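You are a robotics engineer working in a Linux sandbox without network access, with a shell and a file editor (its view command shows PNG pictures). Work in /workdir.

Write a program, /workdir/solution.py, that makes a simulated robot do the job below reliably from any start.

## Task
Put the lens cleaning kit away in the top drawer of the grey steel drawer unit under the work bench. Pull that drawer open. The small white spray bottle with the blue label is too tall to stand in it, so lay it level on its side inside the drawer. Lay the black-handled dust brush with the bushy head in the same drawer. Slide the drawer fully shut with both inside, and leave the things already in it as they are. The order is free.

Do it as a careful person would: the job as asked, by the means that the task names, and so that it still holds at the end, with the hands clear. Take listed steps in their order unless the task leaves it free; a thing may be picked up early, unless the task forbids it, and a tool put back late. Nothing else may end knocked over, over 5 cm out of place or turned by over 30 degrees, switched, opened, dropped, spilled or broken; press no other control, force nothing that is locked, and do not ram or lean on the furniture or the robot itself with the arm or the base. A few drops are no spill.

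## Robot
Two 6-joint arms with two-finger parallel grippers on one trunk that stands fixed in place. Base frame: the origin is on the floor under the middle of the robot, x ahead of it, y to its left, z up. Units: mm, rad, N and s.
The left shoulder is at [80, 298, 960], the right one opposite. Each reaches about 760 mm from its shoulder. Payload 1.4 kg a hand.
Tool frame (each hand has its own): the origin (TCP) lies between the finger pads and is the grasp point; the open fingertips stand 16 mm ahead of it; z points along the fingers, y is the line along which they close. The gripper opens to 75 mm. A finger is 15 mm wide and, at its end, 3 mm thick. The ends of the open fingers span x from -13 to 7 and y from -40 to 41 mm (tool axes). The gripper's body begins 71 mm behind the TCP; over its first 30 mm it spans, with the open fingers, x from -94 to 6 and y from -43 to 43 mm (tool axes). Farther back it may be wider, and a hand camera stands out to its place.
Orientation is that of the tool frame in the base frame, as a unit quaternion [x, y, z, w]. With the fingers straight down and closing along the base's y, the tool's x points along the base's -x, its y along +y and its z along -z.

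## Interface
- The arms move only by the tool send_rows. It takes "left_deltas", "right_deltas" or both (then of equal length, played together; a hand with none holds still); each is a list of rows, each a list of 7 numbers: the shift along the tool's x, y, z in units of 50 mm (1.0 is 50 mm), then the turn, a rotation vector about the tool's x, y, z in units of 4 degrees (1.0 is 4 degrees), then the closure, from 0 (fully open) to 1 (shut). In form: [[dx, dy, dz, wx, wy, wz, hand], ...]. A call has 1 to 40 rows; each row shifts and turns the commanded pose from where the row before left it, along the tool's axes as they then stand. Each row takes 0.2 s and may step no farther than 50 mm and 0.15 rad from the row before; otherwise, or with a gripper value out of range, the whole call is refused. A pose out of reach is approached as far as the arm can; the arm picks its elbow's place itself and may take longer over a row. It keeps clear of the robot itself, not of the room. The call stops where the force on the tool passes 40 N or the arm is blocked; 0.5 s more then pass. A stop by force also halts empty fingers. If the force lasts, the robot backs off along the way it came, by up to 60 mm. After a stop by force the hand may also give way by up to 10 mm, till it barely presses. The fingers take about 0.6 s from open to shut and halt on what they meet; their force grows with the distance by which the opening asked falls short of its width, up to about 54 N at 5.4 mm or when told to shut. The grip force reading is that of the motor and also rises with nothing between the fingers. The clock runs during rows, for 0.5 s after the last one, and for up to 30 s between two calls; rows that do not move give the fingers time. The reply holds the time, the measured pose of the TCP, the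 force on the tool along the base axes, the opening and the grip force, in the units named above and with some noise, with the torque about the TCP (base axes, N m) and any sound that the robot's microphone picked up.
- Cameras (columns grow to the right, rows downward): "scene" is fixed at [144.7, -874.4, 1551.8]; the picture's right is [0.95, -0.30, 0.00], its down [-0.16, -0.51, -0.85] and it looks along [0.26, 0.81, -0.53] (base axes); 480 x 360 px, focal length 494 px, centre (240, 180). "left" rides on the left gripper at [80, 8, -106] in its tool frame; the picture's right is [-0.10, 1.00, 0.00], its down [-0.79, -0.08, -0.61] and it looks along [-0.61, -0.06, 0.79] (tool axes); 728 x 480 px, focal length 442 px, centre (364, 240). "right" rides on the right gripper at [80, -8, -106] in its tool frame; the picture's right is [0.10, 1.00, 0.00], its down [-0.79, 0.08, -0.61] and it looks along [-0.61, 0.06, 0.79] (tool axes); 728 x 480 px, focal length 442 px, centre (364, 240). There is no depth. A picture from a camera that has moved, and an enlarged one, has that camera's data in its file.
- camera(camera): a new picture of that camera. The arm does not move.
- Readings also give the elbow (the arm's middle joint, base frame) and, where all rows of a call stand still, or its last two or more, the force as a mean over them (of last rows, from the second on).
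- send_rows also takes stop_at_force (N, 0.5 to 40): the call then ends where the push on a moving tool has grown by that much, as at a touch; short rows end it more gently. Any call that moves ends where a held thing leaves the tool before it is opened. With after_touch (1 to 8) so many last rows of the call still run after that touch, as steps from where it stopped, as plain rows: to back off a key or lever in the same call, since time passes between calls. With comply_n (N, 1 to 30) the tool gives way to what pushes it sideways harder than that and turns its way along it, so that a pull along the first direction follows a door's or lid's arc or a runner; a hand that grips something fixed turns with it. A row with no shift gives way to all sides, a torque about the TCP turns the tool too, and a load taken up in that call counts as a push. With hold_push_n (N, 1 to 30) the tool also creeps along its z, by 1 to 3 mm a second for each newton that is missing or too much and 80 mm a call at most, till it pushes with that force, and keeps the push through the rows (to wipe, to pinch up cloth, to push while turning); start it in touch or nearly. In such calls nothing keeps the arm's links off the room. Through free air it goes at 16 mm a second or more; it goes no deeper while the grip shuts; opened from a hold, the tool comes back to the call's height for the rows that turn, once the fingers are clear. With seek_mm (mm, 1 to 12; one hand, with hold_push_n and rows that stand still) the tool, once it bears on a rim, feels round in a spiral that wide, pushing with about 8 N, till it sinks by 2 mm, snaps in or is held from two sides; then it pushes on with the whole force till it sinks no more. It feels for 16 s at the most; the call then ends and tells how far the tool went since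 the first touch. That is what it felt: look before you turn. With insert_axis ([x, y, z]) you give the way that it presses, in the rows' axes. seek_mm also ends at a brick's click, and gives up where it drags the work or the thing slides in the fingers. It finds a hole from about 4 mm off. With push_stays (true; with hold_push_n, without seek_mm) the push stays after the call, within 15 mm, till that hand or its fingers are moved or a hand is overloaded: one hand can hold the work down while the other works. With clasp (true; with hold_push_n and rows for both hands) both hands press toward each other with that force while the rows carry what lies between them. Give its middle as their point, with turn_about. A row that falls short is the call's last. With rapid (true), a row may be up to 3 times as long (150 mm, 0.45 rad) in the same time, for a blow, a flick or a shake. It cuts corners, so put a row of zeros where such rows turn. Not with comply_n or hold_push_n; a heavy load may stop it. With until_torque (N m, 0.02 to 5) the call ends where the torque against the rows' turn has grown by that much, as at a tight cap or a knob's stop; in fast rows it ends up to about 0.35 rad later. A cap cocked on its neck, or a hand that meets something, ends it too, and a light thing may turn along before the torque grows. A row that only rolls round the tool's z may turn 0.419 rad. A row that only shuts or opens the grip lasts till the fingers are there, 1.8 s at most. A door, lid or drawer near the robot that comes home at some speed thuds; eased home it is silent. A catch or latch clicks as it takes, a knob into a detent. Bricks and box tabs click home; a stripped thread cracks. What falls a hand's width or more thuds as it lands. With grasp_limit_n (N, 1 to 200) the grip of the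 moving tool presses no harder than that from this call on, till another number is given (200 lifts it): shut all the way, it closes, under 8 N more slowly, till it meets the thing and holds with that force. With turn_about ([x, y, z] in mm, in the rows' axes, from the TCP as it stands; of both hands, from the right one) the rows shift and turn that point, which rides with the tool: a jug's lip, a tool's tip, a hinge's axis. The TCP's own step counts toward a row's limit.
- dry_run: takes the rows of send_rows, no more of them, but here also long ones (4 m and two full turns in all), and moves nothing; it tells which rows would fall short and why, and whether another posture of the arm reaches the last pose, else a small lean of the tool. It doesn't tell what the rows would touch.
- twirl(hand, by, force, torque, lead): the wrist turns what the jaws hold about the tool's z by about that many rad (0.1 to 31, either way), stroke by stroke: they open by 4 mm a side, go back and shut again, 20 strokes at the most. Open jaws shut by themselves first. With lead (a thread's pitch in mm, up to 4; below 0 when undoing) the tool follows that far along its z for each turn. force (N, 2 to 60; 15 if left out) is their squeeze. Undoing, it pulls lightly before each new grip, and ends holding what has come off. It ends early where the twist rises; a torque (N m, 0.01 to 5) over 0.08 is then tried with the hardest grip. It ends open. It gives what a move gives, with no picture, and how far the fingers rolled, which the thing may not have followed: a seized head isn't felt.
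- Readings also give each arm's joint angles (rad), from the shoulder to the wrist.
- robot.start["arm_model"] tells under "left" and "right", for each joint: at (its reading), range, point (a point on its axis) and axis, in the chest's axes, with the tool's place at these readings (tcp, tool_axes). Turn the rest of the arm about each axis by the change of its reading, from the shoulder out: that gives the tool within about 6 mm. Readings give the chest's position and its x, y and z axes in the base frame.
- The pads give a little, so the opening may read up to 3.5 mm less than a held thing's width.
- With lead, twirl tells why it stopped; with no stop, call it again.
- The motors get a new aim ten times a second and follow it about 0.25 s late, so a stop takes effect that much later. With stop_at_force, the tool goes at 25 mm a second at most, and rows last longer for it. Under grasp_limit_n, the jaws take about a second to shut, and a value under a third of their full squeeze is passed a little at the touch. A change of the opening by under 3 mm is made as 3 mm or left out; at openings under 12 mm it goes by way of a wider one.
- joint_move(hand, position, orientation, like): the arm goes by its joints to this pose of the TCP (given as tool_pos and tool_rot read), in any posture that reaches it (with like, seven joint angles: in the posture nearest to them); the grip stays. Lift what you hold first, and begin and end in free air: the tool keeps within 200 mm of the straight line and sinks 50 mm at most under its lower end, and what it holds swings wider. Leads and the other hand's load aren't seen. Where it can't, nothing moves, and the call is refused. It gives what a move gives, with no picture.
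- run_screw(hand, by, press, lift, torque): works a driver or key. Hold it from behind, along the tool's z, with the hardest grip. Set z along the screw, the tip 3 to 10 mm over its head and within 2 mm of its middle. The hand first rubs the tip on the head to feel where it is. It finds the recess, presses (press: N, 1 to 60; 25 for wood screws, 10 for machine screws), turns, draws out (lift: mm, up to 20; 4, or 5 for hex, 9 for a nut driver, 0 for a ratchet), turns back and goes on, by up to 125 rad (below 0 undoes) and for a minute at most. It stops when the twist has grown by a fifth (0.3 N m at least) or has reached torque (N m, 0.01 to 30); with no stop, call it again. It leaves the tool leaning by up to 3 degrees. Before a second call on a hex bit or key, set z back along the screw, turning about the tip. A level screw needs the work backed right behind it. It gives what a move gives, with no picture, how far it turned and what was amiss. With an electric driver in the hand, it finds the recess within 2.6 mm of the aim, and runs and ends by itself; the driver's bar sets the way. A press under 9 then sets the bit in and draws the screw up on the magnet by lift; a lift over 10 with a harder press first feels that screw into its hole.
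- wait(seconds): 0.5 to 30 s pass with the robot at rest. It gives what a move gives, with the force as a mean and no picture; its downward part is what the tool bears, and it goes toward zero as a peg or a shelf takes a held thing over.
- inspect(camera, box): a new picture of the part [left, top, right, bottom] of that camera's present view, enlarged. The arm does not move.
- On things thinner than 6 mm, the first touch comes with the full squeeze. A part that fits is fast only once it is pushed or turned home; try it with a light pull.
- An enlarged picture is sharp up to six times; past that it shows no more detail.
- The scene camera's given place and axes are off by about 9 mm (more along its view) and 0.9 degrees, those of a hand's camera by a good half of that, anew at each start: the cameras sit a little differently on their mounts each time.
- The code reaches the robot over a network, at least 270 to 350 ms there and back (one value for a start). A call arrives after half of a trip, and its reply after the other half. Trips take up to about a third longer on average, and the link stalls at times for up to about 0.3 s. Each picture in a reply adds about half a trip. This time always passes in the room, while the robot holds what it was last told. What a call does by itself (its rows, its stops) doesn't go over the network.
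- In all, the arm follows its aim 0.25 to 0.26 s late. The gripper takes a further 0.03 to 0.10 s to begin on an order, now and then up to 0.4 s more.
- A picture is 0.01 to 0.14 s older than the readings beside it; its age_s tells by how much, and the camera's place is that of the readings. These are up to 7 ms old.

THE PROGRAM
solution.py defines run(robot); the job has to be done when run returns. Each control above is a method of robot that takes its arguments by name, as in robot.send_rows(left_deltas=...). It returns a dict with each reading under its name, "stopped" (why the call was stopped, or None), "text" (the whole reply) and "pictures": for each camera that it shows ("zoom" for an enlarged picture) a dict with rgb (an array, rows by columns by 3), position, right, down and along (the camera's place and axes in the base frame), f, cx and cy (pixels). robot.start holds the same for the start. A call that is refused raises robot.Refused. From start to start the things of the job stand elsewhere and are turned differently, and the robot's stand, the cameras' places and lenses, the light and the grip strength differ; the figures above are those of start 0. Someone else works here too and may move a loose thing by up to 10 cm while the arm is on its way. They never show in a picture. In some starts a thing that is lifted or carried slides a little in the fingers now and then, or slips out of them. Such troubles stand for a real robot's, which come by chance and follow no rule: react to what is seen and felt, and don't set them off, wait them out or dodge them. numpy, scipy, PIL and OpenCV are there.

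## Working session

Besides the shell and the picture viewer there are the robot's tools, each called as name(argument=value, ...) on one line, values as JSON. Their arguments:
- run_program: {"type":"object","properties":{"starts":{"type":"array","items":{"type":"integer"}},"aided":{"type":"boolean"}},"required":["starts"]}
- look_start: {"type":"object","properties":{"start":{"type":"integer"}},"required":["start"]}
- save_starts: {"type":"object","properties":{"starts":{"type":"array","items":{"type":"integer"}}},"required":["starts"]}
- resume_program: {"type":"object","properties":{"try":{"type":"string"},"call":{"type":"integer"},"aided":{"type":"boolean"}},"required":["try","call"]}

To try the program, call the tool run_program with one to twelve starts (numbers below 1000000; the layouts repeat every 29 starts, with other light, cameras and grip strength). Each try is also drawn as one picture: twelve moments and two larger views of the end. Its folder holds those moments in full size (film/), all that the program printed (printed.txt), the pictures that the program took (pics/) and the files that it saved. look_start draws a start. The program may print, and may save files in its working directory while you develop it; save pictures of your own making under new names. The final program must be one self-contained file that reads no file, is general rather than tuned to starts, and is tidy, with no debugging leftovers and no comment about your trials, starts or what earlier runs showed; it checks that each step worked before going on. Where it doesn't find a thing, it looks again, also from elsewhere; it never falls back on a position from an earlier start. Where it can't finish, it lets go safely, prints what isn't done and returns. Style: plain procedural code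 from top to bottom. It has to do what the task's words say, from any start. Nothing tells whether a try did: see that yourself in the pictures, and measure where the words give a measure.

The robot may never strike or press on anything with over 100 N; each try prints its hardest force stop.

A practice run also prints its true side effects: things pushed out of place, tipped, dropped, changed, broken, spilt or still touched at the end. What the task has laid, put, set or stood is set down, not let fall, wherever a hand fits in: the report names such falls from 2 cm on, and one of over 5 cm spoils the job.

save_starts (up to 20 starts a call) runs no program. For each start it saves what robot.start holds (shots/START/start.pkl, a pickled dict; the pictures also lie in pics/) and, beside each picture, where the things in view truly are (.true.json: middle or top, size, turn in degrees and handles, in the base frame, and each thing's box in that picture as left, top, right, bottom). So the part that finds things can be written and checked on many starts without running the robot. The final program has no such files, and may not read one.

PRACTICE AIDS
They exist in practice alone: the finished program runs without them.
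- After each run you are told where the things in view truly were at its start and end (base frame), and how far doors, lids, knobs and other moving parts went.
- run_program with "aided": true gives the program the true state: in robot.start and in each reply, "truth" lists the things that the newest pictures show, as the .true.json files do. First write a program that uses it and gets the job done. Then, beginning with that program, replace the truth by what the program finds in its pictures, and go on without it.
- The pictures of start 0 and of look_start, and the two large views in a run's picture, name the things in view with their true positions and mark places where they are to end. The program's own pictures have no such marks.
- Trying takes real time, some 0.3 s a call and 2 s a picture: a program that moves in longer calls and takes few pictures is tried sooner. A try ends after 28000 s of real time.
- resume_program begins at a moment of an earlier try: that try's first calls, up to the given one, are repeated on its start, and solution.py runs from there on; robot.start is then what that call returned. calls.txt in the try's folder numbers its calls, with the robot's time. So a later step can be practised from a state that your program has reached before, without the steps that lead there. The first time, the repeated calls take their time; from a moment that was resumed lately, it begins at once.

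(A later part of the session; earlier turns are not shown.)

```bash
cd /workdir && cat src/a_geometry.py src/b_edges.py src/c_bench.py
```

```text
"""Put the lens cleaning kit away in the top drawer of the unit under the bench.

Lengths are in mm, angles in rad, poses are 4 x 4 matrices. Everything is planned in the
bench frame: its origin is on the floor under the shut top drawer's handle, x points into
the bench, y to the left and z up. The dict `w` holds what is known of the world.
"""
import cv2
import numpy as np
from numpy.linalg import inv, norm
from scipy.ndimage import gaussian_filter1d, map_coordinates, maximum_filter1d, median_filter
from scipy.optimize import least_squares
from scipy.spatial.transform import Rotation

DEG = np.pi / 180
HANDS = ("left", "right")
OTHER = {"left": "right", "right": "left"}

# The furniture.
BENCH_TOP, BENCH_UNDER, BENCH_EDGE, BENCH_END = 740, 700, -25, -360
FRONT, HALF_WIDTH = 32, 232.6
GAP_HEIGHTS = (638.3, 531.5, 424.4, 290.4)
LABEL_HEIGHTS = (594.7, 487.2, 379.3, 244.8)
LABEL_SPAN = (129, 190.7)
HANDLE_HEIGHT = 595
DRAWER_FLOOR, DRAWER_RIM, DRAWER_SIDE, DRAWER_INSIDE = 543, 637, 212, 54

# The robot: the joints' ranges, and spheres (x, y, z, radius) that cover its links.
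JOINT_LOW = np.array([-2.58, -1.53, 0.45, -1.53, -1.53, -2.05])
JOINT_HIGH = np.array([2.58, 2.05, 3.0, 1.53, 1.53, 2.05])
FLANGE = np.array([[0, 0, 1, 166.3], [0, 1, 0, 0], [-1, 0, 0, -44], [0, 0, 0, 1]])
UPPER_ARM = [(0, 0, 132, 36), (0, 0, 198, 36), (0, 0, 264, 46)]
FOREARM = [(x, 0, 57, 44) for x in (60, 106, 152, 198, 245)]
WRIST = [(74, 0, 0, 33), (74, 0, 50, 36)]
PALM = ([(x, y, -82, 21) for x in (-14, -46, -78) for y in (-28, 28)]
        + [(-44, 0, -110, 32), (-44, 0, -138, 32), (-85, 0, -105, 16)]
        + [(15, 0, -122, 10), (52, 0, -122, 10), (92, 0, -122, 22)])
FINGER = [(-4, 10, -34, 10), (-30, 9, -34, 9), (-8, 14, -58, 15), (-38, 14, -58, 15),
          (-64, 12, -60, 11), (-86, 10, -65, 10)]
FINGERTIP = [(5, 1.5, 14, 2), (-11, 1.5, 14, 2), (3, 3, -10, 4), (-20, 3, -10, 4)]

# An arm's error is that of its six joints' zeros, of its shoulder's place, and of its camera's turn and place.
ARM_SPREAD = np.r_[np.array([0.6, 0.6, 0.6, 3, 1.5, 2.5]) * DEG, 15, 10, 8, [0.25 * DEG] * 3, 1.5, 2, 3]
AS_READ = {"base": np.eye(4), "error": {hand: np.zeros(15) for hand in HANDS}}

# The things: x runs along each toward its head, from the point where it is gripped.
BOTTLE, BRUSH = "spray bottle", "dust brush"
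BOTTLE_FOOT = 64
SPHERES = {BOTTLE: [(-52, 0, 0, 21), (-26, 0, 0, 21), (0, 0, 0, 21), (22, 0, 0, 20), (50, 0, 0, 14), (71, 0, 0, 10)],
           BRUSH: [(x, 0, 0, 8) for x in (-82, -60, -38, -16, 6)] + [(28, 0, 0, 12), (66, 0, 0, 18)]}
LYING_HEIGHT = {BOTTLE: 20, BRUSH: 10}
GRIP_WIDTH = {BOTTLE: (31, 44), BRUSH: (6, 23)}
OPEN_GAP = {BOTTLE: 75, BRUSH: 54}
DIAMETER = {BOTTLE: 40, BRUSH: 13}
SQUEEZE, LIGHT_SQUEEZE = 30, 9

# How far the drawer stands out when open and at most when shut, and the straight ways to and from things.
WIDE_OPEN, SHUT = 320, 4
BACK_OFF, ABOVE_THING, LIFT, ABOVE_BERTH = 45, 75, 35, 110


class Trouble(Exception):
    """A step could not be done."""


# ---------------------------------------------------------------- geometry

def frame(x=0, y=0, z=0, yaw=0, pitch=0, roll=0):
    """Poses from a shift and turns about z, y and x. The arguments broadcast."""
    x, y, z, yaw, pitch, roll = np.broadcast_arrays(x, y, z, yaw, pitch, roll)
    a, b, c, d, e, f = np.cos(yaw), np.sin(yaw), np.cos(pitch), np.sin(pitch), np.cos(roll), np.sin(roll)
    o = np.zeros(x.shape)
    cells = [a * c, a * d * f - b * e, a * d * e + b * f, x, b * c, b * d * f + a * e, b * d * e - a * f, y,
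             -d, c * f, c * e, z, o, o, o, o + 1]
    return np.stack(cells, -1).reshape(x.shape + (4, 4))


def nudge(vector):
    """The pose for a rotation vector followed by a shift."""
    pose = np.eye(4)
    pose[:3, :3] = cv2.Rodrigues(np.array(vector[:3], float))[0]
    pose[:3, 3] = vector[3:]
    return pose


def as_vector(pose):
    return np.r_[cv2.Rodrigues(pose[:3, :3])[0].ravel(), pose[:3, 3]]


def apply(pose, points):
    return np.asarray(points) @ np.swapaxes(pose[..., :3, :3], -1, -2) + pose[..., None, :3, 3]


def grid(*ranges):
    """Every combination of the values, as one flat array for each range."""
    return [axis.ravel() for axis in np.meshgrid(*ranges, indexing="ij")]


def aimed(x, y, z, heading, tilt, roll=0):
    """Tool poses: at tilt 0 the fingers point down, at 90 degrees level along the heading."""
    return frame(x, y, z, heading, np.pi / 2 - tilt, roll) @ frame(pitch=np.pi / 2)


def line(start, end, step=25, turn=0.08):
    """Poses on the straight way from start to end, without the start."""
    change = as_vector(inv(start) @ end)
    count = int(max(norm(change[3:]) / step, norm(change[:3]) / turn)) + 1
    return np.array([start @ nudge(change * k / count) for k in range(1, count + 1)])


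# ---------------------------------------------------------------- the arms

def shoulder(w, hand):
    return w["base"] @ frame(*w["error"][hand][6:9]) @ frame(60, 300 if hand == "left" else -300, 960)


def links(w, hand, q):
    """The true poses of upper arm, forearm, wrist and tool when the joints read q."""
    q = q + w["error"][hand][:6]
    upper = shoulder(w, hand) @ frame(yaw=q[..., 0]) @ frame(20, pitch=q[..., 1])
    fore = upper @ frame(0, 0, 264, pitch=q[..., 2] - np.pi / 2)
    wrist = fore @ frame(245, 0, 60, pitch=q[..., 3])
    return upper, fore, wrist, wrist @ frame(74, yaw=q[..., 4], roll=q[..., 5]) @ FLANGE


def joints_for(w, hand, pose):
    """The elbow-up joint readings for tool poses. Out of reach, they leave the joints' range."""
    local = inv(shoulder(w, hand)) @ pose @ inv(FLANGE)
    swing = np.arctan2(local[..., 1, 3], local[..., 0, 3])
    local = frame(yaw=-swing) @ local
    yaw = np.arcsin(np.clip(local[..., 1, 0], -1, 1))
    pitch = np.arctan2(-local[..., 2, 0], local[..., 0, 0])
    roll = np.arctan2(-local[..., 1, 2], local[..., 1, 1])
    out = local[..., 0, 3] - 74 * np.cos(pitch) - 20
    up = local[..., 2, 3] + 74 * np.sin(pitch)
    upper, fore = 264, np.hypot(245, 60)
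    bend = np.arccos(np.clip((out ** 2 + up ** 2 - upper ** 2 - fore ** 2) / (2 * upper * fore), -1, 1))
    lean = np.pi / 2 - np.arctan2(up, out) - np.arctan2(fore * np.sin(bend), upper + fore * np.cos(bend))
    elbow = bend + np.arctan2(60, 245)
    return np.stack([swing, lean, elbow, pitch - lean - elbow + np.pi / 2, yaw, roll], -1) - w["error"][hand][:6]


def tool_as_read(w, hand):
    return nudge(np.r_[Rotation.from_quat(w["now"][hand + "_tool_rot"]).as_rotvec(), w["now"][hand + "_tool_pos"]])


def joints_now(w, hand):
    return joints_for(AS_READ, hand, tool_as_read(w, hand))


def tool_pose(w, hand):
    return links(w, hand, joints_now(w, hand))[3]


def arm_spheres(w, hand, q, gap, load=()):
    """Centres and radii of the spheres over an arm, its fingers at that gap and its load."""
    fingers = [(x, side * (gap / 2 + y), z, r) for x, y, z, r in FINGER + FINGERTIP for side in (-1, 1)]
    parts = [np.array(part, float) for part in (UPPER_ARM, FOREARM, WRIST, PALM + fingers + list(load))]
    centres = [apply(pose, part[:, :3]) for pose, part in zip(links(w, hand, q), parts)]
    return np.concatenate(centres, -2), np.concatenate(parts)[:, 3]


# ---------------------------------------------------------------- keeping clear

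def block(x, y, z, pose=np.eye(4), radius=0):
    """An obstacle: a box given by three spans in an upright frame, grown by a radius."""
    spans = np.array([x, y, z], float)
    centre = apply(pose, spans.mean(1)[None])[0]
    return np.r_[centre, np.ptp(spans, axis=1) / 2, pose[0, 0], pose[1, 0], radius]


def furniture():
    """The bench and what stands on and under it. Its back part is kept out of."""
    return [block((BENCH_EDGE, 750), (BENCH_END, 1700), (BENCH_UNDER, BENCH_TOP)),
            block((12, 750), (-340, 1700), (650, BENCH_UNDER)),
            block((5, 60), (-340, -280), (0, BENCH_UNDER)),
            block((FRONT, 500), (-HALF_WIDTH, HALF_WIDTH), (0, 650)),
            block((-6, FRONT), (-76, 76), (235, 495)),
            block((250, 750), (BENCH_END, 140), (BENCH_TOP, 776)),
            block((390, 750), (BENCH_END, 140), (BENCH_TOP, 815)),
            block((225, 420), (565, 800), (BENCH_TOP, 850)),
            block((480, 750), (BENCH_END, 1700), (BENCH_TOP, 1300)),
            block((0, 335), (-14, 14), (775, 1215), frame(563, 335, yaw=208 * DEG)),
            block((295, 325), (0, 48), (785, 900), frame(563, 335, yaw=208 * DEG)),
            block((-2000, 750), (-1200, -900), (0, 2000))]


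def drawer_blocks(opening):
    """The walls and the floor of the drawer, as far as it stands out."""
    if opening < 20:
        return []
    length, height = (FRONT - opening, FRONT), (DRAWER_FLOOR - 12, DRAWER_RIM)
    return [block((FRONT - opening, DRAWER_INSIDE - opening), (-HALF_WIDTH, HALF_WIDTH), height),
            block(length, (DRAWER_SIDE, HALF_WIDTH), height),
            block(length, (-HALF_WIDTH, -DRAWER_SIDE), height),
            block(length, (-HALF_WIDTH, HALF_WIDTH), (DRAWER_FLOOR - 12, DRAWER_FLOOR))]


def solids(w):
    """What may hide something from a camera."""
    return furniture()[:2] + drawer_blocks(w["opening"])


def handle_block(opening):
    return block((-6 - opening, FRONT - opening), (-76, 76), (HANDLE_HEIGHT - 6, HANDLE_HEIGHT + 6))


def trunk_blocks(base):
    return [block((-100, 158), (-428, 428), (796, 860), base, 5),
            block((0, 0), (0, 0), (0, 760), base, 88),
            block((-120, -60), (-40, 40), (860, 1600), base)]


def distance(points, blocks):
    """How far each point is from the nearest of the blocks; below zero inside one."""
    x, y, z = np.ascontiguousarray(np.moveaxis(points, -1, 0), np.float32)
    nearest = np.full(x.shape, 999, np.float32)
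    for cx, cy, cz, hx, hy, hz, cos, sin, radius in np.array(blocks).tolist():
        dx, dy = x - cx, y - cy
        a, b, c = abs(dx * cos + dy * sin) - hx, abs(dy * cos - dx * sin) - hy, abs(z - cz) - hz
        outside = np.sqrt(np.maximum(a, 0) ** 2 + np.maximum(b, 0) ** 2 + np.maximum(c, 0) ** 2)
        np.minimum(nearest, outside + np.minimum(np.maximum(np.maximum(a, b), c), 0) - radius, out=nearest)
    return nearest


def hidden(eye, points, blocks):
    """Which points lie behind one of the blocks, seen from the eye."""
    behind = False
    for cx, cy, cz, hx, hy, hz, cos, sin, radius in blocks:
        turn = np.array([[cos, -sin, 0], [sin, cos, 0], [0, 0, 1]])
        start, way = (eye - (cx, cy, cz)) @ turn, (points - eye) @ turn + 1e-9
        half = np.sign(way) * (np.array([hx, hy, hz]) + radius - 2)
        enters, leaves = ((-half - start) / way).max(-1), ((half - start) / way).min(-1)
        behind = behind | (np.maximum(enters, 0) < np.minimum(leaves, 1))
    return behind


def leeway(w, hand, q, blocks, gap=75, load=(), tips=0):
    """How much room, in mm, postures have to the blocks, the robot itself and the joints' ends.

    The fingertips and the load are credited with `tips` mm more than they have.
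    """
    room = 200 * np.minimum(q - JOINT_LOW, JOINT_HIGH - q).min(-1)
    usable = room > -40
    centres, radii = arm_spheres(w, hand, q[usable], gap, load)
    credit = tips * (np.arange(len(radii)) >= len(radii) - len(load) - 2 * len(FINGERTIP))
    trunk = trunk_blocks(w["base"] @ frame(*w["error"][hand][6:9]))
    to_blocks = (distance(centres, blocks + trunk) - radii + credit).min(-1)
    first = len(UPPER_ARM + FOREARM)
    pivot, elbow = shoulder(w, hand)[:3, 3], centres[:, len(UPPER_ARM) - 1]
    axis = (elbow - pivot)[:, None]
    offset = centres[:, first:] - pivot
    along = np.clip((offset * axis).sum(-1) / (axis * axis).sum(-1), -0.25, 1)
    to_itself = (norm(offset - along[..., None] * axis, axis=-1) - radii[first:] - 45).min(-1)
    ahead = offset[:, 0, :2] * (frame(yaw=q[usable][:, 0])[:, :2, 0] @ w["base"][:2, :2].T)
    room[usable] = np.min([room[usable], to_blocks, to_itself, ahead.sum(-1) - 80], 0)
    return room


# ---------------------------------------------------------------- pictures and edges

DARK_LINE, BRIGHT_SIDE, GREY_SIDE, WOOD_SIDE = range(4)
FINGER_INNER = [(-9.5, 37.5, 10.1), (-27.8, 37.5, -16.1), (-37.5, 37.5, -31.5)]
FINGER_OUTER = [(7.4, 40.1, 10), (7.4, 42.7, -7), (7.4, 48.7, -25.3), (7.4, 56.2, -42.3)]


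def read_picture(name, picture):
    """A view: the picture, its camera as read, and its log brightness, warmth and green tint."""
    camera = np.eye(4)
    axes = np.stack([picture["right"], picture["down"], picture["along"]], 1)
    camera[:3, :3], camera[:3, 3] = Rotation.from_matrix(axes).as_matrix(), picture["position"]
    colour = np.log(cv2.GaussianBlur(picture["rgb"].astype(np.float32), (0, 0), 0.8) + 8)
    light, warmth = colour.mean(2), cv2.GaussianBlur(colour[..., 0] - colour[..., 2], (0, 0), 0.7)
    tint = cv2.GaussianBlur(1.5 * (colour[..., 1] - light), (0, 0), 0.7)
    return {"name": name, "read": camera, "f": picture["f"], "centre": np.array([picture["cx"], picture["cy"]]) - 0.5,
            "colour": colour, "light": light, "warmth": warmth, "tones": np.dstack([light, warmth, tint]),
            "free": np.ones(light.shape, np.uint8)}


def project(view, camera, points):
    local = (points - camera[..., None, :3, 3]) @ camera[..., :3, :3]
    return view["centre"] + view["f"] * local[..., :2] / np.maximum(local[..., 2:], 1e-3)


def sample(image, pixels):
    """The image's values at the nearest pixels, and zero outside it."""
    x, y = np.moveaxis(np.rint(np.clip(pixels, -1, 9999)).astype(int), -1, 0)
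    inside = (x >= 0) & (y >= 0) & (x < image.shape[1]) & (y < image.shape[0])
    values = image[y * inside, x * inside]
    values[~inside] = 0
    return values


def edge(start, end, count, inward, kind):
    """Rows of point, direction, inward direction and kind along a straight edge."""
    direction = np.subtract(end, start) / norm(np.subtract(end, start))
    return [np.r_[point, direction, inward, kind] for point in np.linspace(start, end, count)]


def label_edges(x, z):
    right, left = LABEL_SPAN
    rows = edge((x, right, z - 6), (x, right, z + 6), 3, (0, 1, 0), BRIGHT_SIDE)
    rows += edge((x, left, z - 6), (x, left, z + 6), 3, (0, -1, 0), BRIGHT_SIDE)
    for side in (-1, 1):
        rows += edge((x, right + 7, z + 12 * side), (x, left - 7, z + 12 * side), 4, (0, 0, -side), BRIGHT_SIDE)
    return rows


def furniture_edges():
    """The bench's edge, and the outline, gaps and labels of the shut drawers."""
    rows = edge((BENCH_EDGE, -340, BENCH_UNDER), (BENCH_EDGE, 500, BENCH_UNDER), 36, (0, 0, 1), WOOD_SIDE)
    for side in (-1, 1):
        rows += edge((FRONT, side * HALF_WIDTH, 100), (FRONT, side * HALF_WIDTH, 620), 14, (0, -side, 0), GREY_SIDE)
        for z in GAP_HEIGHTS:
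            rows += edge((FRONT, side * 105, z), (FRONT, side * 225, z), 7, (0, 0, 1), DARK_LINE)
    for z in LABEL_HEIGHTS:
        rows += label_edges(FRONT, z)
    return np.array(rows)


def finger_edges():
    """The outline of the open fingers, in the tool's frame."""
    rows = []
    for side in (-1, 1):
        for outline, inward in ((FINGER_INNER, side), (FINGER_OUTER, -side)):
            points = np.multiply(outline, (1, side, 1))
            for start, end in zip(points, points[1:]):
                rows += edge(start, end, 7, (0, inward, 0), GREY_SIDE)[:-1]
    return np.array(rows)


def in_sight(view, camera, points, blocks):
    """Which points are in the picture, and hidden by neither the robot nor the blocks."""
    return (sample(view["free"], project(view, camera, points)) > 0) & ~hidden(camera[..., None, :3, 3], points, blocks)


def edge_profiles(view, camera, edges, reach):
    """For each edge point: its pixel, its normal, and how like that edge the picture is along the normal."""
    points = edges[:, :3]
    pixels = project(view, camera, points)
    along = project(view, camera, points + edges[:, 3:6]) - pixels
    along /= norm(along, axis=1, keepdims=True) + 1e-9
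    normal = along[:, ::-1] * (-1, 1)
    normal *= np.sign(((project(view, camera, points + edges[:, 6:9]) - pixels) * normal).sum(1, keepdims=True))
    steps = np.arange(-reach - 3, reach + 3.1, 0.5)
    patch = (pixels[:, None, None] + steps[:, None, None] * normal[:, None, None]
             + np.arange(-2, 3)[:, None] * along[:, None, None])
    light, warmth = (map_coordinates(view[key], [patch[..., 1], patch[..., 0]], order=1, mode="nearest").mean(2)
                     for key in ("light", "warmth"))
    brighter, warmer = light[:, 8:-4] - light[:, 4:-8], warmth[:, 8:-4] - warmth[:, 4:-8]
    darker = np.minimum(light[:, :-12], light[:, 12:]) - light[:, 6:-6]
    likeness = np.stack([4 * darker, 2 * brighter, 1.5 * abs(brighter) - 4 * warmer, brighter + 2 * warmer])
    return pixels, normal, likeness[edges[:, 9].astype(int), np.arange(len(edges))]


def edge_peaks(pixels, normal, likeness):
    """Where on its normal each edge is likest, and whether it shows there at all."""
    rows, best = np.arange(len(likeness)), np.clip(likeness.argmax(1), 1, likeness.shape[1] - 2)
    before, peak, after = (likeness[rows, best + k] for k in (-1, 0, 1))
    between = np.clip((before - after) / (2 * np.minimum(before - 2 * peak + after, -1e-6)), -1, 1)
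    offset = (best + between - likeness.shape[1] // 2) / 2
    return pixels + offset[:, None] * normal, peak > 0.2


def search_edges(view, camera_at, edges, profiles, spread, rng, start=0):
    """The correction, within about that spread of zero, that lays the edges best on their profiles."""
    pixels, normal, likeness = profiles
    centre = start + np.zeros(len(spread))
    slopes = np.array([((project(view, camera_at(centre + step), edges[:, :3]) - pixels) * normal).sum(1)
                       for step in np.diag(spread) / 20]) * 20
    likeness = np.pad(np.clip(likeness, 0, 0.8), ((0, 0), (1, 1))).astype(np.float32)
    reach = (likeness.shape[1] - 1) / 4
    origin = centre / spread
    tries = origin + rng.normal(size=(6000, len(spread))) * min(1.0, reach / 1.5 / norm(slopes, axis=0).mean())
    for blur in np.geomspace(reach / 5, max(reach / 30, 0.6), 6):
        width = int(blur * 2) * 2 + 1
        smooth = cv2.GaussianBlur(cv2.dilate(likeness, np.ones((1, width), np.uint8)), (0, 0), blur, sigmaY=0.01)
        index = np.clip(np.rint(2 * ((tries - origin) @ slopes + reach)), 0, likeness.shape[1] - 1).astype(int)
        score = smooth[np.arange(len(edges)), index].sum(1) - 0.3 * (tries ** 2).sum(1)
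        best = tries[np.argsort(-score)[:80]]
        scatter = rng.multivariate_normal(0 * origin, np.cov(best.T), 3000)
        tries = np.concatenate([best, best[rng.integers(80, size=3000)] + 0.5 * scatter])
    return best[0] * spread


def robust(misses):
    return np.sign(misses) * np.sqrt(np.log1p(misses ** 2))


def fit_mount(views, mount, rng):
    """The true place of a hand camera on its gripper, from the open fingers in its views."""
    edges, spread = finger_edges(), np.array([0.006] * 3 + [3.5] * 3)
    change = np.zeros(6)
    for reach in (45, 12, 3):
        each = [edge_profiles(view, mount @ nudge(change), edges, reach) for view in views]
        profiles = each[0][0], each[0][1], np.mean([np.minimum(one[2], 1.5) for one in each], 0)
        if reach > 3:
            change = search_edges(views[0], lambda c: mount @ nudge(c), edges, profiles, spread, rng, change)
    seen, shows = edge_peaks(*profiles)

    def misses(c):
        return ((project(views[0], mount @ nudge(c), edges[:, :3]) - seen) * profiles[1]).sum(1)[shows]

    change = least_squares(lambda c: np.r_[robust(misses(c)), c / spread], change, x_scale=spread).x
    return mount @ nudge(change) if (abs(misses(change)) < 2).sum() > 0.6 * len(edges) else mount


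# ---------------------------------------------------------------- finding the furniture

SCENE_SPREAD = np.array([0.6 * DEG] * 3 + [5, 5, 9])
VIEW_SPREAD = np.array([0.2 * DEG] * 3 + [1.5] * 3)
FINGER_CORNERS = [(8, 0, 16), (-11, 0, 14), (8, 3, 16), (-11, 3, 14), (-38, 0, -31), (-94, 0, -68), (8, 0, -71),
                  (8, 19, -42), (8, 30, -71), (-94, 22, -71)]
BALL = frame(0, 0, 0, *grid(np.arange(0, 360, 30) * DEG, np.arange(-75, 76, 30) * DEG))[:, :3, 0]


def camera_of(w, view, more=np.zeros(6)):
    """The true pose of a view's camera, as far as it is known, with its carrier nudged by `more`."""
    name = view["name"]
    carrier = links(w, name, view["joints"])[3] if name in HANDS else w["base"] @ view["read"]
    return carrier @ nudge(more) @ w["mount"][name] @ nudge(w["error"][name][-6:])


def mask_out(view, camera, points, border=0):
    """Mark the outline of a solid with these points as hiding what is behind it."""
    points = points[(points - camera[:3, 3]) @ camera[:3, 2] > 15]
    if len(points) > 2:
        outline = cv2.convexHull(project(view, camera, points).astype(np.int32))
        cv2.fillConvexPoly(view["free"], outline, 0)
        cv2.polylines(view["free"], [outline], True, 0, 2 * border + 1)


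def box_points(*spans):
    return np.stack(grid(*(np.linspace(*span, 9) for span in spans)), 1)


def mask_gripper(view, mount, gap):
    finger = np.array(FINGER_CORNERS) + (0, gap / 2, 0)
    for part in (finger, finger * (1, -1, 1), box_points((-94, 10), (-60, 60), (-100, -66))):
        mask_out(view, mount, part, 6)


def make_view(w, name, picture):
    """A view of the picture, in which the robot's own parts are masked."""
    view = read_picture(name, picture)
    if name in HANDS:
        view["joints"] = joints_for(AS_READ, name, view["read"] @ inv(w["drawn_mount"][name]))
        mask_gripper(view, w["mount"][name], w["now"][name + "_grip_width"])
    camera = camera_of(w, view)
    for hand in set(HANDS) - {name}:
        for centre, radius in zip(*arm_spheres(w, hand, joints_now(w, hand), w["now"][hand + "_grip_width"])):
            mask_out(view, camera, centre + BALL * (radius + 14))
    mask_out(view, camera, apply(w["base"], box_points((-100, 165), (-435, 435), (790, 885))))
    mask_out(view, camera, apply(w["base"], box_points((-80, 80), (-80, 80), (0, 800))))
    return view


def bench_edge_guesses(w, views):
    """Headings and distances of the likeliest lines with bench wood behind them and none before."""
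    headings, distances = np.arange(0, 360, 2) * DEG, np.arange(0, 800, 10)
    heading, away = grid(headings, distances)
    lines = w["base"] @ frame(yaw=heading) @ frame(away)
    y, offset = grid(np.arange(-900, 901, 60), (15, 40, 90))
    score = np.zeros(len(lines))
    for view in views:
        camera, rgb = camera_of(w, view), np.exp(cv2.GaussianBlur(view["colour"], (0, 0), 2))
        yellow = (rgb[..., 0] + rgb[..., 1]) / 2 - rgb[..., 2]
        low, high = np.percentile(yellow, (10, 92))
        wood = np.clip((yellow - low) / (high - low), 0.3, 1) * view["free"]
        on, off = (sample(wood, project(view, camera, apply(lines, np.c_[sign * offset, y, 0 * y + z])))
                   for sign, z in ((1, BENCH_TOP), (-1, BENCH_TOP - 20)))
        score += ((on - off) * (on * off > 0)).sum(1) * (1 if view["name"] == "scene" else 0.6)
    guesses = []
    for _ in range(3):
        best = score.argmax()
        guesses.append(lines[best])
        score[(np.cos(heading - heading[best]) > np.cos(25 * DEG)) & (abs(away - away[best]) < 150)] = -np.inf
    return guesses


def unit_guesses(w, views, edge_line):
    """The likeliest places along that line for the unit's grey front, as poses of the bench frame."""
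    along = np.arange(-1000, 1001, 20)
    places = edge_line @ frame(-BENCH_EDGE, along)
    y, z = grid(np.r_[-200:201:50, 270, 310, 350, -380], np.arange(150, 601, 50))
    points, sign = np.c_[0 * y + FRONT, y, z], np.where(abs(y) < HALF_WIDTH, 1, -1)
    score = np.zeros(len(places))
    for view in views:
        cameras = inv(places) @ camera_of(w, view)
        warmth = cv2.GaussianBlur(view["warmth"], (0, 0), 3)
        grey = np.clip((np.percentile(warmth, 12) + 0.13 - warmth) / 0.08, -1, 1) * (view["free"] > 0)
        score += (sample(grey, project(view, cameras, points)) * sign * in_sight(view, cameras, points, furniture()[:1])).sum(1)
    guesses = []
    for _ in range(3):
        best = score.argmax()
        guesses.append(places[best])
        score[abs(along - along[best]) < 130] = -np.inf
    return guesses


def match_edges(w, view, edges, spread):
    """One search for the edges in a view: how many points of the drawers show, the camera, and the matches."""
    change = np.zeros(6)
    for reach in (90, 30, 9, 3) if spread[0] > DEG else (30, 9, 3):
        camera = camera_of(w, view, change)
        visible = edges[in_sight(view, camera, edges[:, :3], solids(w))]
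        if len(visible) < 12:
            return 0, None, None
        profiles = edge_profiles(view, camera, visible, reach)
        if reach > 3:
            change = search_edges(view, lambda c: camera_of(w, view, c), visible, profiles, spread, w["rng"], change)
    seen, shows = edge_peaks(*profiles)
    shows &= norm(seen - profiles[0], axis=1) < 1.8
    found = shows[visible[:, 9] != WOOD_SIDE]
    return found.sum() * (found.sum() > 0.5 * len(found)), camera, (visible[shows, :3], seen[shows], profiles[1][shows])


def lock_on(w, view, edges, turn, shift, tries):
    """Measure a view's camera pose by the edges, if it is within about that turn and shift of the expected one.

    Tells how many points of the drawers show. The view gets the pose, and weights for deviations from it.
    """
    spread = np.repeat((turn, shift), 3)
    count, camera, matches = max((match_edges(w, view, edges, spread) for _ in range(tries)), key=lambda one: one[0])
    if count < 28:
        return 0
    points, seen, normal = matches

    def misses(change):
        miss = ((project(view, camera @ nudge(change), points) - seen) * normal).sum(1)
        return np.r_[1.5 * robust(miss), change / spread / 3]

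    fit = least_squares(misses, np.zeros(6), x_scale=spread)
    view["camera"] = camera @ nudge(fit.x)
    view["weights"] = np.linalg.cholesky(inv(inv(fit.jac.T @ fit.jac) + np.diag(VIEW_SPREAD ** 2))).T
    return count


def misfit(w, view):
    return view["weights"] @ as_vector(inv(view["camera"]) @ camera_of(w, view))


def adjust(w):
    """Fit the robot's stand and the errors of arms and cameras to the measured views. Tells how unlikely the fit is.

    In their starting postures, the tools are within some millimetres of where they read.
    """
    base = w["base"]
    spread = np.r_[10, 10, DEG, SCENE_SPREAD, ARM_SPREAD, ARM_SPREAD]

    def misses(values):
        stand, scene, left, right = np.split(values * spread, (3, 9, 24))
        w["base"] = frame(stand[0], stand[1], yaw=stand[2]) @ base
        w["error"] = {"scene": scene, "left": left, "right": right}
        parts = [values[:3] / 10, values[3:]]
        for hand, q in w["home"].items():
            off = (inv(w["base"]) @ links(w, hand, q)[3] - links(AS_READ, hand, q)[3])[:3, 3]
            parts.append((off + (0, 0, 3)) / (4, 7, 3))
        for view in w["views"]:
            miss = misfit(w, view)
            parts.append(miss / (1 + (miss @ miss / 40) ** 2) ** 0.125)
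        return np.concatenate(parts)

    values = np.concatenate([(0, 0, 0)] + [w["error"][name] for name in ("scene",) + HANDS]) / spread
    return np.sum(misses(least_squares(misses, values, max_nfev=12, ftol=1e-3).x) ** 2)


def find_furniture(w, views):
    """Set the bench frame from these views. Tells whether the drawer unit was seen for certain."""
    edges, best = furniture_edges(), (25, None)
    for edge_line in bench_edge_guesses(w, views):
        for place in unit_guesses(w, views, edge_line):
            trial = dict(w, base=inv(place) @ w["base"], views=[])
            counts = []
            for view in map(dict, views):
                count = lock_on(trial, view, edges, 2.5 * DEG, 35, 2)
                if count:
                    trial["views"].append(view)
                    counts.append(count)
            if sum(counts) > best[0]:
                best = max(best, (sum(counts) - adjust(trial), trial), key=lambda one: one[0])
        if best[0] > 70:
            break
    w.update(best[1] or {})
    return best[1] is not None


def new_world(robot):
    w = {"robot": robot, "now": robot.start, "base": np.eye(4), "rng": np.random.default_rng(0),
         "error": dict(AS_READ["error"], scene=np.zeros(6)), "mount": {"scene": np.eye(4)}, "drawn_mount": {},
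         "lens": {}, "home": {}, "gap": {}, "parked": {}, "views": [], "opening": 0, "things": {}, "held": {},
         "lifted": set()}
    for hand in HANDS:
        view = read_picture(hand, robot.start["pictures"][hand])
        w["home"][hand], w["gap"][hand] = joints_now(w, hand), 75
        w["drawn_mount"][hand] = inv(tool_as_read(w, hand)) @ view["read"]
        w["mount"][hand] = fit_mount([view], w["drawn_mount"][hand], w["rng"])
        mask_gripper(view, w["mount"][hand], 75)
        w["lens"][hand] = dict(view, free=cv2.erode(view["free"], np.ones((31, 31), np.uint8), borderValue=0))
    return w
```

```bash
cd /workdir && cat src/c_things.py src/d_motion.py
```

```text
# ---------------------------------------------------------------- finding the things

# Tones tell how light, how warm and how green something is against the grey of the drawer's floor.
# Each paint has a range of them, from shade to full light. The label covers only half of the bottle.
WHITE, LABEL, BLACK, GOLD, BROWN = range(5)
PAINTS = np.array([[(0.45, -0.04, -0.01), (2.5, 0.12, 0.02)], [(-1.1, -0.65, -0.01), (2.5, 0.12, 0.13)],
                   [(-1.2, -0.02, -0.03), (0.3, 0.1, 0.01)], [(-0.5, 0.52, 0.11), (1.2, 0.85, 0.18)],
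                   [(-1.7, 0.27, -0.08), (0, 0.44, -0.025)]], np.float32)
WOOD = np.array((0.6, 0.35, 0.025), np.float32)
TONE_SPREAD = np.array((0.22, 0.11, 0.035), np.float32)
CLEAR_STEP = np.array((0.3, 0.15, 0.08), np.float32)
# Rows of x, radius and paint along each thing; the first and the last row are its ends.
OUTLINES = {BOTTLE: [(-64, 18, LABEL), (-60, 19.8, WHITE), (-56, 20, WHITE)]
            + [(x, 20, LABEL) for x in (-46, -34, -22, -10, 2, 14)]
            + [(25, 20, WHITE), (34, 16.5, WHITE), (46, 13, WHITE), (54, 13, WHITE), (68, 8.5, WHITE),
               (75, 8.5, WHITE), (79, 8, WHITE)],
            BRUSH: [(-88, 2.5, BLACK), (-78, 4.2, BLACK), (-64, 5.6, BLACK)]
            + [(x, 6.2, BLACK) for x in (-50, -36, -22, -8, 4)]
            + [(11, 6.6, GOLD), (21, 8, GOLD), (31, 9.5, GOLD), (40, 10.5, GOLD), (48, 13, BROWN), (60, 18, BROWN),
               (71, 22, BROWN), (79, 21, BROWN)]}
PART_BORDERS = {BOTTLE: (20,), BRUSH: (8, 44)}
MARKS = {BOTTLE: (30, WHITE), BRUSH: (29, GOLD)}
SLOPES = {BOTTLE: 0, BRUSH: 0.075}


def unit(vectors):
    return vectors / (np.sqrt((vectors ** 2).sum(-1, keepdims=True)) + 1e-9)


def stands(pose):
    return pose[2, 0] > 0.7


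def alike(pose, other, within):
    """Whether two poses of a thing are that near to each other, and point the same way."""
    return other is not None and norm(pose[:3, 3] - other[:3, 3]) < within and pose[:3, 0] @ other[:3, 0] > 0.97


def points_along(name, pose):
    return apply(pose, np.array(SPHERES[name])[:, :3])


def surfaces(w, step):
    """Points on the near part of the bench and on the floor of the open drawer."""
    bench = grid(np.arange(BENCH_EDGE + 5, 320, step), np.arange(BENCH_END + 5, 380, step), [BENCH_TOP])
    floor = grid(np.arange(DRAWER_INSIDE + 10 - w["opening"], 40, step), np.arange(-200, 201, step), [DRAWER_FLOOR])
    return np.r_[np.stack(bench, 1), np.stack(floor, 1)]


def surface_tones(w, view):
    """The tones of the drawer's floor and of the bench in a view."""
    camera, spots = camera_of(w, view), surfaces(w, 10)
    spots = spots[in_sight(view, camera, spots, solids(w)) & (spots[:, 0] < 220)]
    tones = sample(view["tones"], project(view, camera, spots))
    parts = tones[spots[:, 2] < BENCH_TOP], tones[spots[:, 2] == BENCH_TOP]
    return np.array([np.median(part if len(part) > 20 else view["tones"][view["free"] > 0], axis=0) for part in parts])


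def tone_match(tones, low, high):
    return np.exp(-((tones - np.clip(tones, low, high)) ** 2 @ (0.5 / TONE_SPREAD ** 2)))


def outline_match(view, camera, name, poses, width):
    """For each pose, how well each point of the thing's outline shows (NaN where out of sight), and the points' parts.

    A point shows where the picture steps from the surface to its paint within that many mm, and has
    that paint farther inside.
    """
    rows = np.array(OUTLINES[name], np.float32)
    arc, sides = np.array((40, 90, 140)) * DEG, np.zeros(len(rows) - 2)
    x, radius, paint = np.concatenate([rows[1:-1], rows[1:-1], rows[[0, 0, 0, -1, -1, -1]]]).T
    angle = np.r_[sides, sides + np.pi, -arc, arc].astype(np.float32)[:, None]
    local = (inv(camera) @ poses).astype(np.float32)
    centres = apply(local, np.c_[x, 0 * x, SLOPES[name] * x])
    sight, axis = unit(centres), local[:, None, :3, 0]
    facing = (axis * sight).sum(-1, keepdims=True)
    across, near = np.cos(angle) * unit(np.cross(axis, sight)), unit(facing * axis - sight)
    rim = centres + radius[:, None] * (across + np.sin(angle) * np.sign(facing) * near)
    outward = unit(across * (abs(facing) + 0.05) + np.sin(angle) * unit(axis - facing * sight))
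    width, pixels = width + 3 * (paint == BROWN), []
    for step in (-0.5 * radius, -np.minimum(width, 0.8 * radius), width):
        bulge = np.sqrt(np.maximum(-step * (2 * radius + step), 0)) * (np.arange(len(x)) < 2 * len(sides))
        pixels.append(project(view, np.eye(4), rim + outward * step[:, None] + near * bulge[:, None]).astype(np.float32))
    core, inside, outside = (cv2.remap(view["tones"], one, None, cv2.INTER_LINEAR) for one in pixels)
    on_bench = (poses[:, 2, 3] > BENCH_TOP).astype(np.int8)[:, None]
    low, high = (PAINTS[paint.astype(int), end] - WOOD * on_bench[..., None] for end in (0, 1))
    step = np.clip(inside - outside, np.minimum(low - TONE_SPREAD / 2, 0), np.maximum(high + TONE_SPREAD / 2, 0))
    match = np.clip(1.3 * np.sqrt(step ** 2 @ CLEAR_STEP ** -2) - 0.3, 0.1, 1)
    surface = view["surfaces"][on_bench]
    surface[:, 0, 0] = np.percentile(outside[..., 0], 70, axis=1)
    match *= tone_match(core - surface, low, high)
    seen = (sample(view["free"], pixels[1]) > 0) & (sample(view["free"], pixels[2]) > 0) & (abs(facing[..., 0]) < 0.94)
    return np.where(seen, match, np.nan), np.digitize(x, PART_BORDERS[name])


def evidence(view, camera, name, poses, width):
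    parts = np.array_split(poses, len(poses) // 5000 + 1)
    return np.concatenate([np.nansum(outline_match(view, camera, name, part, width)[0] - 0.25, axis=1) for part in parts])


def fit_thing(w, view, name, pose, shift):
    """Fit the outline of a thing that rests within about that shift of a pose.

    Gives the pose, how well the outline shows (0 to 1), and the share of it that is in sight.
    """
    camera = camera_of(w, view)
    spread = np.array((0.6, shift, shift, 0, 0) if stands(pose) else (1.5 * shift, shift, 0.6, shift / 60, 0.01))
    finest = 2.2 * norm(pose[:3, 3] - camera[:3, 3]) / view["f"]
    tries = w["rng"].normal(size=(1500, 5))
    for width in np.geomspace(max(5, finest), finest, 9):
        poses = pose @ frame(*(tries * spread).T)
        best = tries[np.argsort(0.1 * (tries ** 2).sum(1) - evidence(view, camera, name, poses, width))[:25]]
        scatter = w["rng"].multivariate_normal(np.zeros(5), np.cov(best.T) + 1e-4 * np.eye(5), 300)
        tries = np.concatenate([best, best[w["rng"].integers(25, size=300)] + 0.9 * scatter])
    pose = pose @ frame(*(best[:8].mean(0) * spread))
    matches, part = outline_match(view, camera, name, pose @ frame(*grid(*[np.array((-0.5, 0, 0.5)) * finest] * 3)), 0.7 * finest)
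    match = matches.max(0)
    seen = ~np.isnan(match)
    by_part = [match[seen & (part == one)].mean() for one in set(part[seen])] or [0]
    return pose, (min(by_part) + np.mean(by_part)) / 2, seen.mean()


def find_thing(w, view, name, expected=()):
    """The pose in which a view shows the thing on the bench or, once it was lifted, in the drawer; or None."""
    camera, (mark, paint) = camera_of(w, view), MARKS[name]
    small = cv2.resize(view["light"], None, fx=0.25, fy=0.25, interpolation=cv2.INTER_AREA)
    lighter = view["light"] - cv2.resize(median_filter(small, 35), view["light"].shape[::-1])
    postures = [(frame(z=LYING_HEIGHT[name], yaw=np.arange(0, 360, 6) * DEG) @ frame(-mark), LYING_HEIGHT[name], 700)]
    if name == BOTTLE:
        postures.append((frame(z=BOTTLE_FOOT, pitch=-np.pi / 2)[None], BOTTLE_FOOT + mark, 99999))
    spots, poses = surfaces(w, 4), []
    on_bench = (spots[:, 2] == BENCH_TOP).astype(int)
    for turned, height, count in postures:
        marks = spots + (0, 0, height)
        pixels = project(view, camera, marks)
        tones = sample(view["tones"], pixels) - view["surfaces"][on_bench] + WOOD * on_bench[:, None]
        tones[:, 0] = sample(lighter, pixels)
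        value = tone_match(tones, *PAINTS[paint]) * in_sight(view, camera, marks, solids(w))
        value *= unit(camera[:3, 3] - spots)[:, 2] > (0.1 if height > 50 else 0.35)
        value *= on_bench | (name in w["lifted"])
        likely = np.argsort(-value)[:count]
        poses.append((frame(*spots[likely[value[likely] > 0]].T)[:, None] @ turned).reshape(-1, 4, 4))
    poses, guesses = np.concatenate(poses), list(expected)
    if len(poses) == 0:
        return None
    score = evidence(view, camera, name, poses, 4)
    for _ in range(6):
        guess = poses[score.argmax()]
        guesses.append(guess)
        score[(norm(poses[:, :3, 3] - guess[:3, 3], axis=1) < 45) & (poses[:, :3, 0] @ guess[:3, 0] > 0.8)] = -np.inf
    fits = [fit_thing(w, view, name, guess, 5) for guess in guesses]
    pose, clear, share = max(fits, key=lambda fit: (fit[1] - 0.3) * fit[2] * (1.5 if stands(fit[0]) else 1))
    log_fit(w, name, pose, clear, share)
    return pose if clear > 0.5 and share > 0.6 else None


# ---------------------------------------------------------------- moving

def ball_blocks(centres, radii):
    return [np.r_[centre, 0, 0, 0, 1, 0, radius] for centre, radius in zip(centres, radii)]


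def thing_blocks(w, name):
    """A thing where it was seen; while that is unknown, all the space that it may take up."""
    if name not in w["things"]:
        return [block((BENCH_EDGE, 340), (BENCH_END, 380), (BENCH_TOP, 885 if name == BOTTLE else 790))]
    spheres = np.array(SPHERES[name])
    return ball_blocks(apply(w["things"][name], spheres[:, :3]), spheres[:, 3])


def room_blocks(w, without=None):
    """The furniture, the drawer and the loose things, but for the one named."""
    things = [one for name in SPHERES if name != without for one in thing_blocks(w, name)]
    return furniture() + drawer_blocks(w["opening"]) + [handle_block(w["opening"])] + things


def arm_blocks(w, hand):
    centres, radii = arm_spheres(w, hand, joints_now(w, hand), 75)
    count = len(UPPER_ARM + FOREARM + WRIST)
    gripper = apply(tool_pose(w, hand), [(-45, 0, -90), (-10, 0, -25), (70, 0, -122)])
    return ball_blocks(centres[:count], radii[:count]) + ball_blocks(gripper, (75, 55, 45))


def room_at(w, hand, poses, blocks, gap=75, load=(), tips=0):
    return leeway(w, hand, joints_for(w, hand, poses), blocks, gap, load, tips)


def play(w, hand, poses, gaps=None, **options):
    """Run the tool through the poses. Tells why it was stopped, if it was.

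    The rows count from where the tool is, not from where it was sent, which makes up for the joints' give.
    """
    start, path = tool_as_read(w, hand), links(AS_READ, hand, joints_for(w, hand, np.array(poses)))[3]
    path = np.concatenate([[start], line(start, path[0], 45, 0.14), path[1:]])
    steps = inv(path[:-1]) @ path[1:]
    turns = Rotation.from_matrix(steps[:, :3, :3]).as_rotvec()
    closure = 1 - np.resize(w["gap"][hand] if gaps is None else gaps, len(steps)) / 75
    rows = np.c_[steps[:, :3, 3] / 50, turns / (4 * DEG), closure]
    for first in range(0, len(rows), 40):
        w["now"] = w["robot"].send_rows(**{hand + "_deltas": rows[first:first + 40].tolist()}, **options)
        if w["now"]["stopped"]:
            break
    return w["now"]["stopped"]


def move(w, hand, poses):
    stopped = play(w, hand, poses)
    if stopped:
        raise Trouble(f"the {hand} arm was stopped ({stopped.split(';')[0]})")


def set_gap(w, hand, gap, **options):
    """Open or shut the fingers. Tells how far apart they end."""
    w["gap"][hand] = gap
    play(w, hand, [tool_pose(w, hand)] * 3, **options)
    return w["now"][hand + "_grip_width"]


def ease(w, hand):
    """Send the tool to where it is, so that it presses on nothing."""
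    now = w["now"]
    try:
        w["now"] = w["robot"].joint_move(hand=hand, position=list(now[hand + "_tool_pos"]),
                                         orientation=list(now[hand + "_tool_rot"]), like=list(now[hand + "_joint angles"]))
    except w["robot"].Refused as refusal:
        print(f"The {hand} arm can't be eased: {refusal}")


def slide(w, hand, goal, leg=15, within=8):
    """Go straight to the goal in short legs, then make up for the joints' give till the tool is that near to it."""
    lag = np.zeros(3)
    legs = list(line(tool_pose(w, hand), goal, leg, 0.12))
    for count, pose in enumerate(legs + [goal] * 3, 1):
        move(w, hand, line(tool_pose(w, hand), pose, 10))
        miss = pose[:3, 3] - tool_pose(w, hand)[:3, 3]
        lag += miss
        if norm(lag) > 55:
            log(w, "BLOCKED", hand, lag)
            ease(w, hand)
            raise Trouble(f"the {hand} hand is held back")
        if count >= len(legs) and norm(miss) < within:
            return


def draw_back(w, hand, goal):
    """Go straight to the goal, away from things, as far as the arm can."""
    start = tool_pose(w, hand)
    for pose in line(start, goal, 25, 1):
        play(w, hand, line(tool_pose(w, hand), pose, 10))
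    if norm(tool_pose(w, hand)[:3, 3] - goal[:3, 3]) > 10:
        play(w, hand, line(tool_pose(w, hand), goal, 10))


def creep(w, hand, step, most, give):
    """Go on in these small steps till the tool falls behind by `give`, as it does against something firm.

    Tells whether it did so before it had gone `most`.
    """
    start, length, least = tool_pose(w, hand)[:3, 3], norm(step), 0
    for count in range(1, int((most + 2 * give) / length) + 4):
        if play(w, hand, line(tool_pose(w, hand), frame(*step) @ tool_pose(w, hand), 1.6)):
            return True
        gone = (tool_pose(w, hand)[:3, 3] - start) @ step / length
        least = min(least, count * length - gone)
        log(w, "  creep", hand, gone, count * length - gone)
        if count * length - gone - least > give:
            return True
        if gone > most:
            break
    return False


def bend_way(w, hand, start, goal, blocks, load):
    """Joint angles on a way between two postures that keeps clear of the blocks, or None.

    The way is a straight line plus three sine waves for each joint. A load is kept low, and
    over the bench or the drawer.
    """
    gap = max(w["gap"][hand], w["now"][hand + "_grip_width"])
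    ends = leeway(w, hand, np.array([start, goal]), blocks, gap, load)
    underneath = [block((20, 300), (-300, 500), (0, 810)), block((110 - w["opening"], 300), (-150, 150), (0, 810))]

    def ways(waves, count):
        share = np.linspace(0, 1, count)[:, None]
        return start + share * (goal - start) + np.sin(np.pi * share * (1, 2, 3)) @ waves

    def shortfall(q):
        tool = links(w, hand, q)[3][..., :3, 3]
        wanted = np.minimum(ends[0] + 0.3 * norm(tool - tool[..., :1, :], axis=-1),
                            ends[1] + 0.3 * norm(tool - tool[..., -1:, :], axis=-1))
        return np.maximum(np.minimum(wanted, 38) - leeway(w, hand, q, blocks, gap, load), 0), tool

    best, spread = np.zeros((3, 6)), np.outer((0.5, 0.25, 0.12), np.ones(6))
    for attempt in range(22):
        if shortfall(ways(best, 90))[0].max() < (5 if attempt < 10 else 15) and (attempt > 3 or not len(load)):
            return ways(best, 300)
        if attempt == 14:
            spread = np.outer((0.9, 0.5, 0.25), np.ones(6))
        waves = best + spread * w["rng"].normal(size=(200, 3, 6)) * (np.arange(200) > 0)[:, None, None]
        q = ways(waves, 24 if attempt < 8 else 45)
        short, tool = shortfall(q)
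        cost = short.max(1) + 2 * short.mean(1) + 3 * norm(np.diff(q, axis=1), axis=-1).sum(1)
        if len(load):
            cost += 0.3 * np.maximum(distance(tool, underneath), 0).mean(1)
        elite = waves[np.argsort(cost)[:16]]
        best, spread = elite[0], 0.3 * spread + 0.7 * np.sqrt(((elite - elite[0]) ** 2).mean(0)) + 0.01
    return None


def find_way(w, hand, goal, blocks, load):
    """Joint angles on a clear way to the goal's posture, if need be by way of a roomy posture."""
    start = joints_now(w, hand)
    stops = [start, goal]
    for _ in range(5):
        legs = [bend_way(w, hand, a, b, blocks, load) for a, b in zip(stops, stops[1:])]
        if all(leg is not None for leg in legs):
            return np.concatenate(legs)
        log(w, "  detour", hand)
        vias = (start + goal) / 2 + 0.7 * w["rng"].normal(size=(3000, 6))
        vias = vias[np.argsort(-np.minimum(leeway(w, hand, vias, blocks, 75, load), 50), kind="stable")[:300]]
        q = np.concatenate([np.linspace(end, vias, 16, axis=1) for end in (start, goal)], 1)
        stops = [start, vias[np.minimum(leeway(w, hand, q, blocks, 75, load), 35).sum(1).argmax()], goal]
    raise Trouble(f"the {hand} arm has no clear way")


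def travel(w, hand, goal, without=None, load=()):
    """Bring the tool to the goal through free air, starting and ending gently."""
    ease(w, hand)
    q = find_way(w, hand, joints_for(w, hand, goal), room_blocks(w, without) + arm_blocks(w, OTHER[hand]), load)
    poses = links(w, hand, q)[3]
    shifts = norm(np.diff(poses[:, :3, 3], axis=0), axis=1)
    turns = Rotation.from_matrix((inv(poses[:-1]) @ poses[1:])[:, :3, :3]).magnitude()
    rows = np.r_[0, np.cumsum(np.max([shifts / 36, turns / 0.11, abs(np.diff(q, axis=0)).max(1) / 0.14], 0) + 1e-6)]
    count = int(rows[-1] * (1.5 if len(load) else 1)) + 4
    pace = np.cumsum(np.minimum(np.minimum(np.arange(count) + 1, np.arange(count, 0, -1)), 3))
    q = np.stack([np.interp(rows[-1] * pace / pace[-1], rows, joint) for joint in q.T], 1)
    move(w, hand, links(w, hand, q)[3])


def park(w, hand):
    """Put an arm where it is out of the other's way and clear of everything."""
    if w["parked"].get(hand) is not None and norm(tool_pose(w, hand)[:3, 3] - w["parked"][hand]) < 40:
        return
    swing, lean, elbow, pitch = grid(np.arange(-2.2, 2.3, 0.2), (-0.7, -0.3, 0.1), (1.3, 1.8), (0.6, 1.2))
    q = np.stack([swing, lean, elbow, pitch, 0 * swing, 0 * swing], 1)
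    centres, radii = arm_spheres(w, hand, q, 75)
    work = [block((-330, 280), (-260, 260), (500, 1000))] + ball_blocks([shoulder(w, OTHER[hand])[:3, 3]], [200])
    room = leeway(w, hand, q, room_blocks(w) + arm_blocks(w, OTHER[hand]))
    score = (4 * np.minimum(room, 50) + np.minimum((distance(centres[:, 3:], work) - radii[3:]).min(1), 300)
             - 15 * norm(q - joints_now(w, hand), axis=1))
    travel(w, hand, links(w, hand, q[score.argmax()])[3])
    w["parked"][hand] = tool_pose(w, hand)[:3, 3]
```

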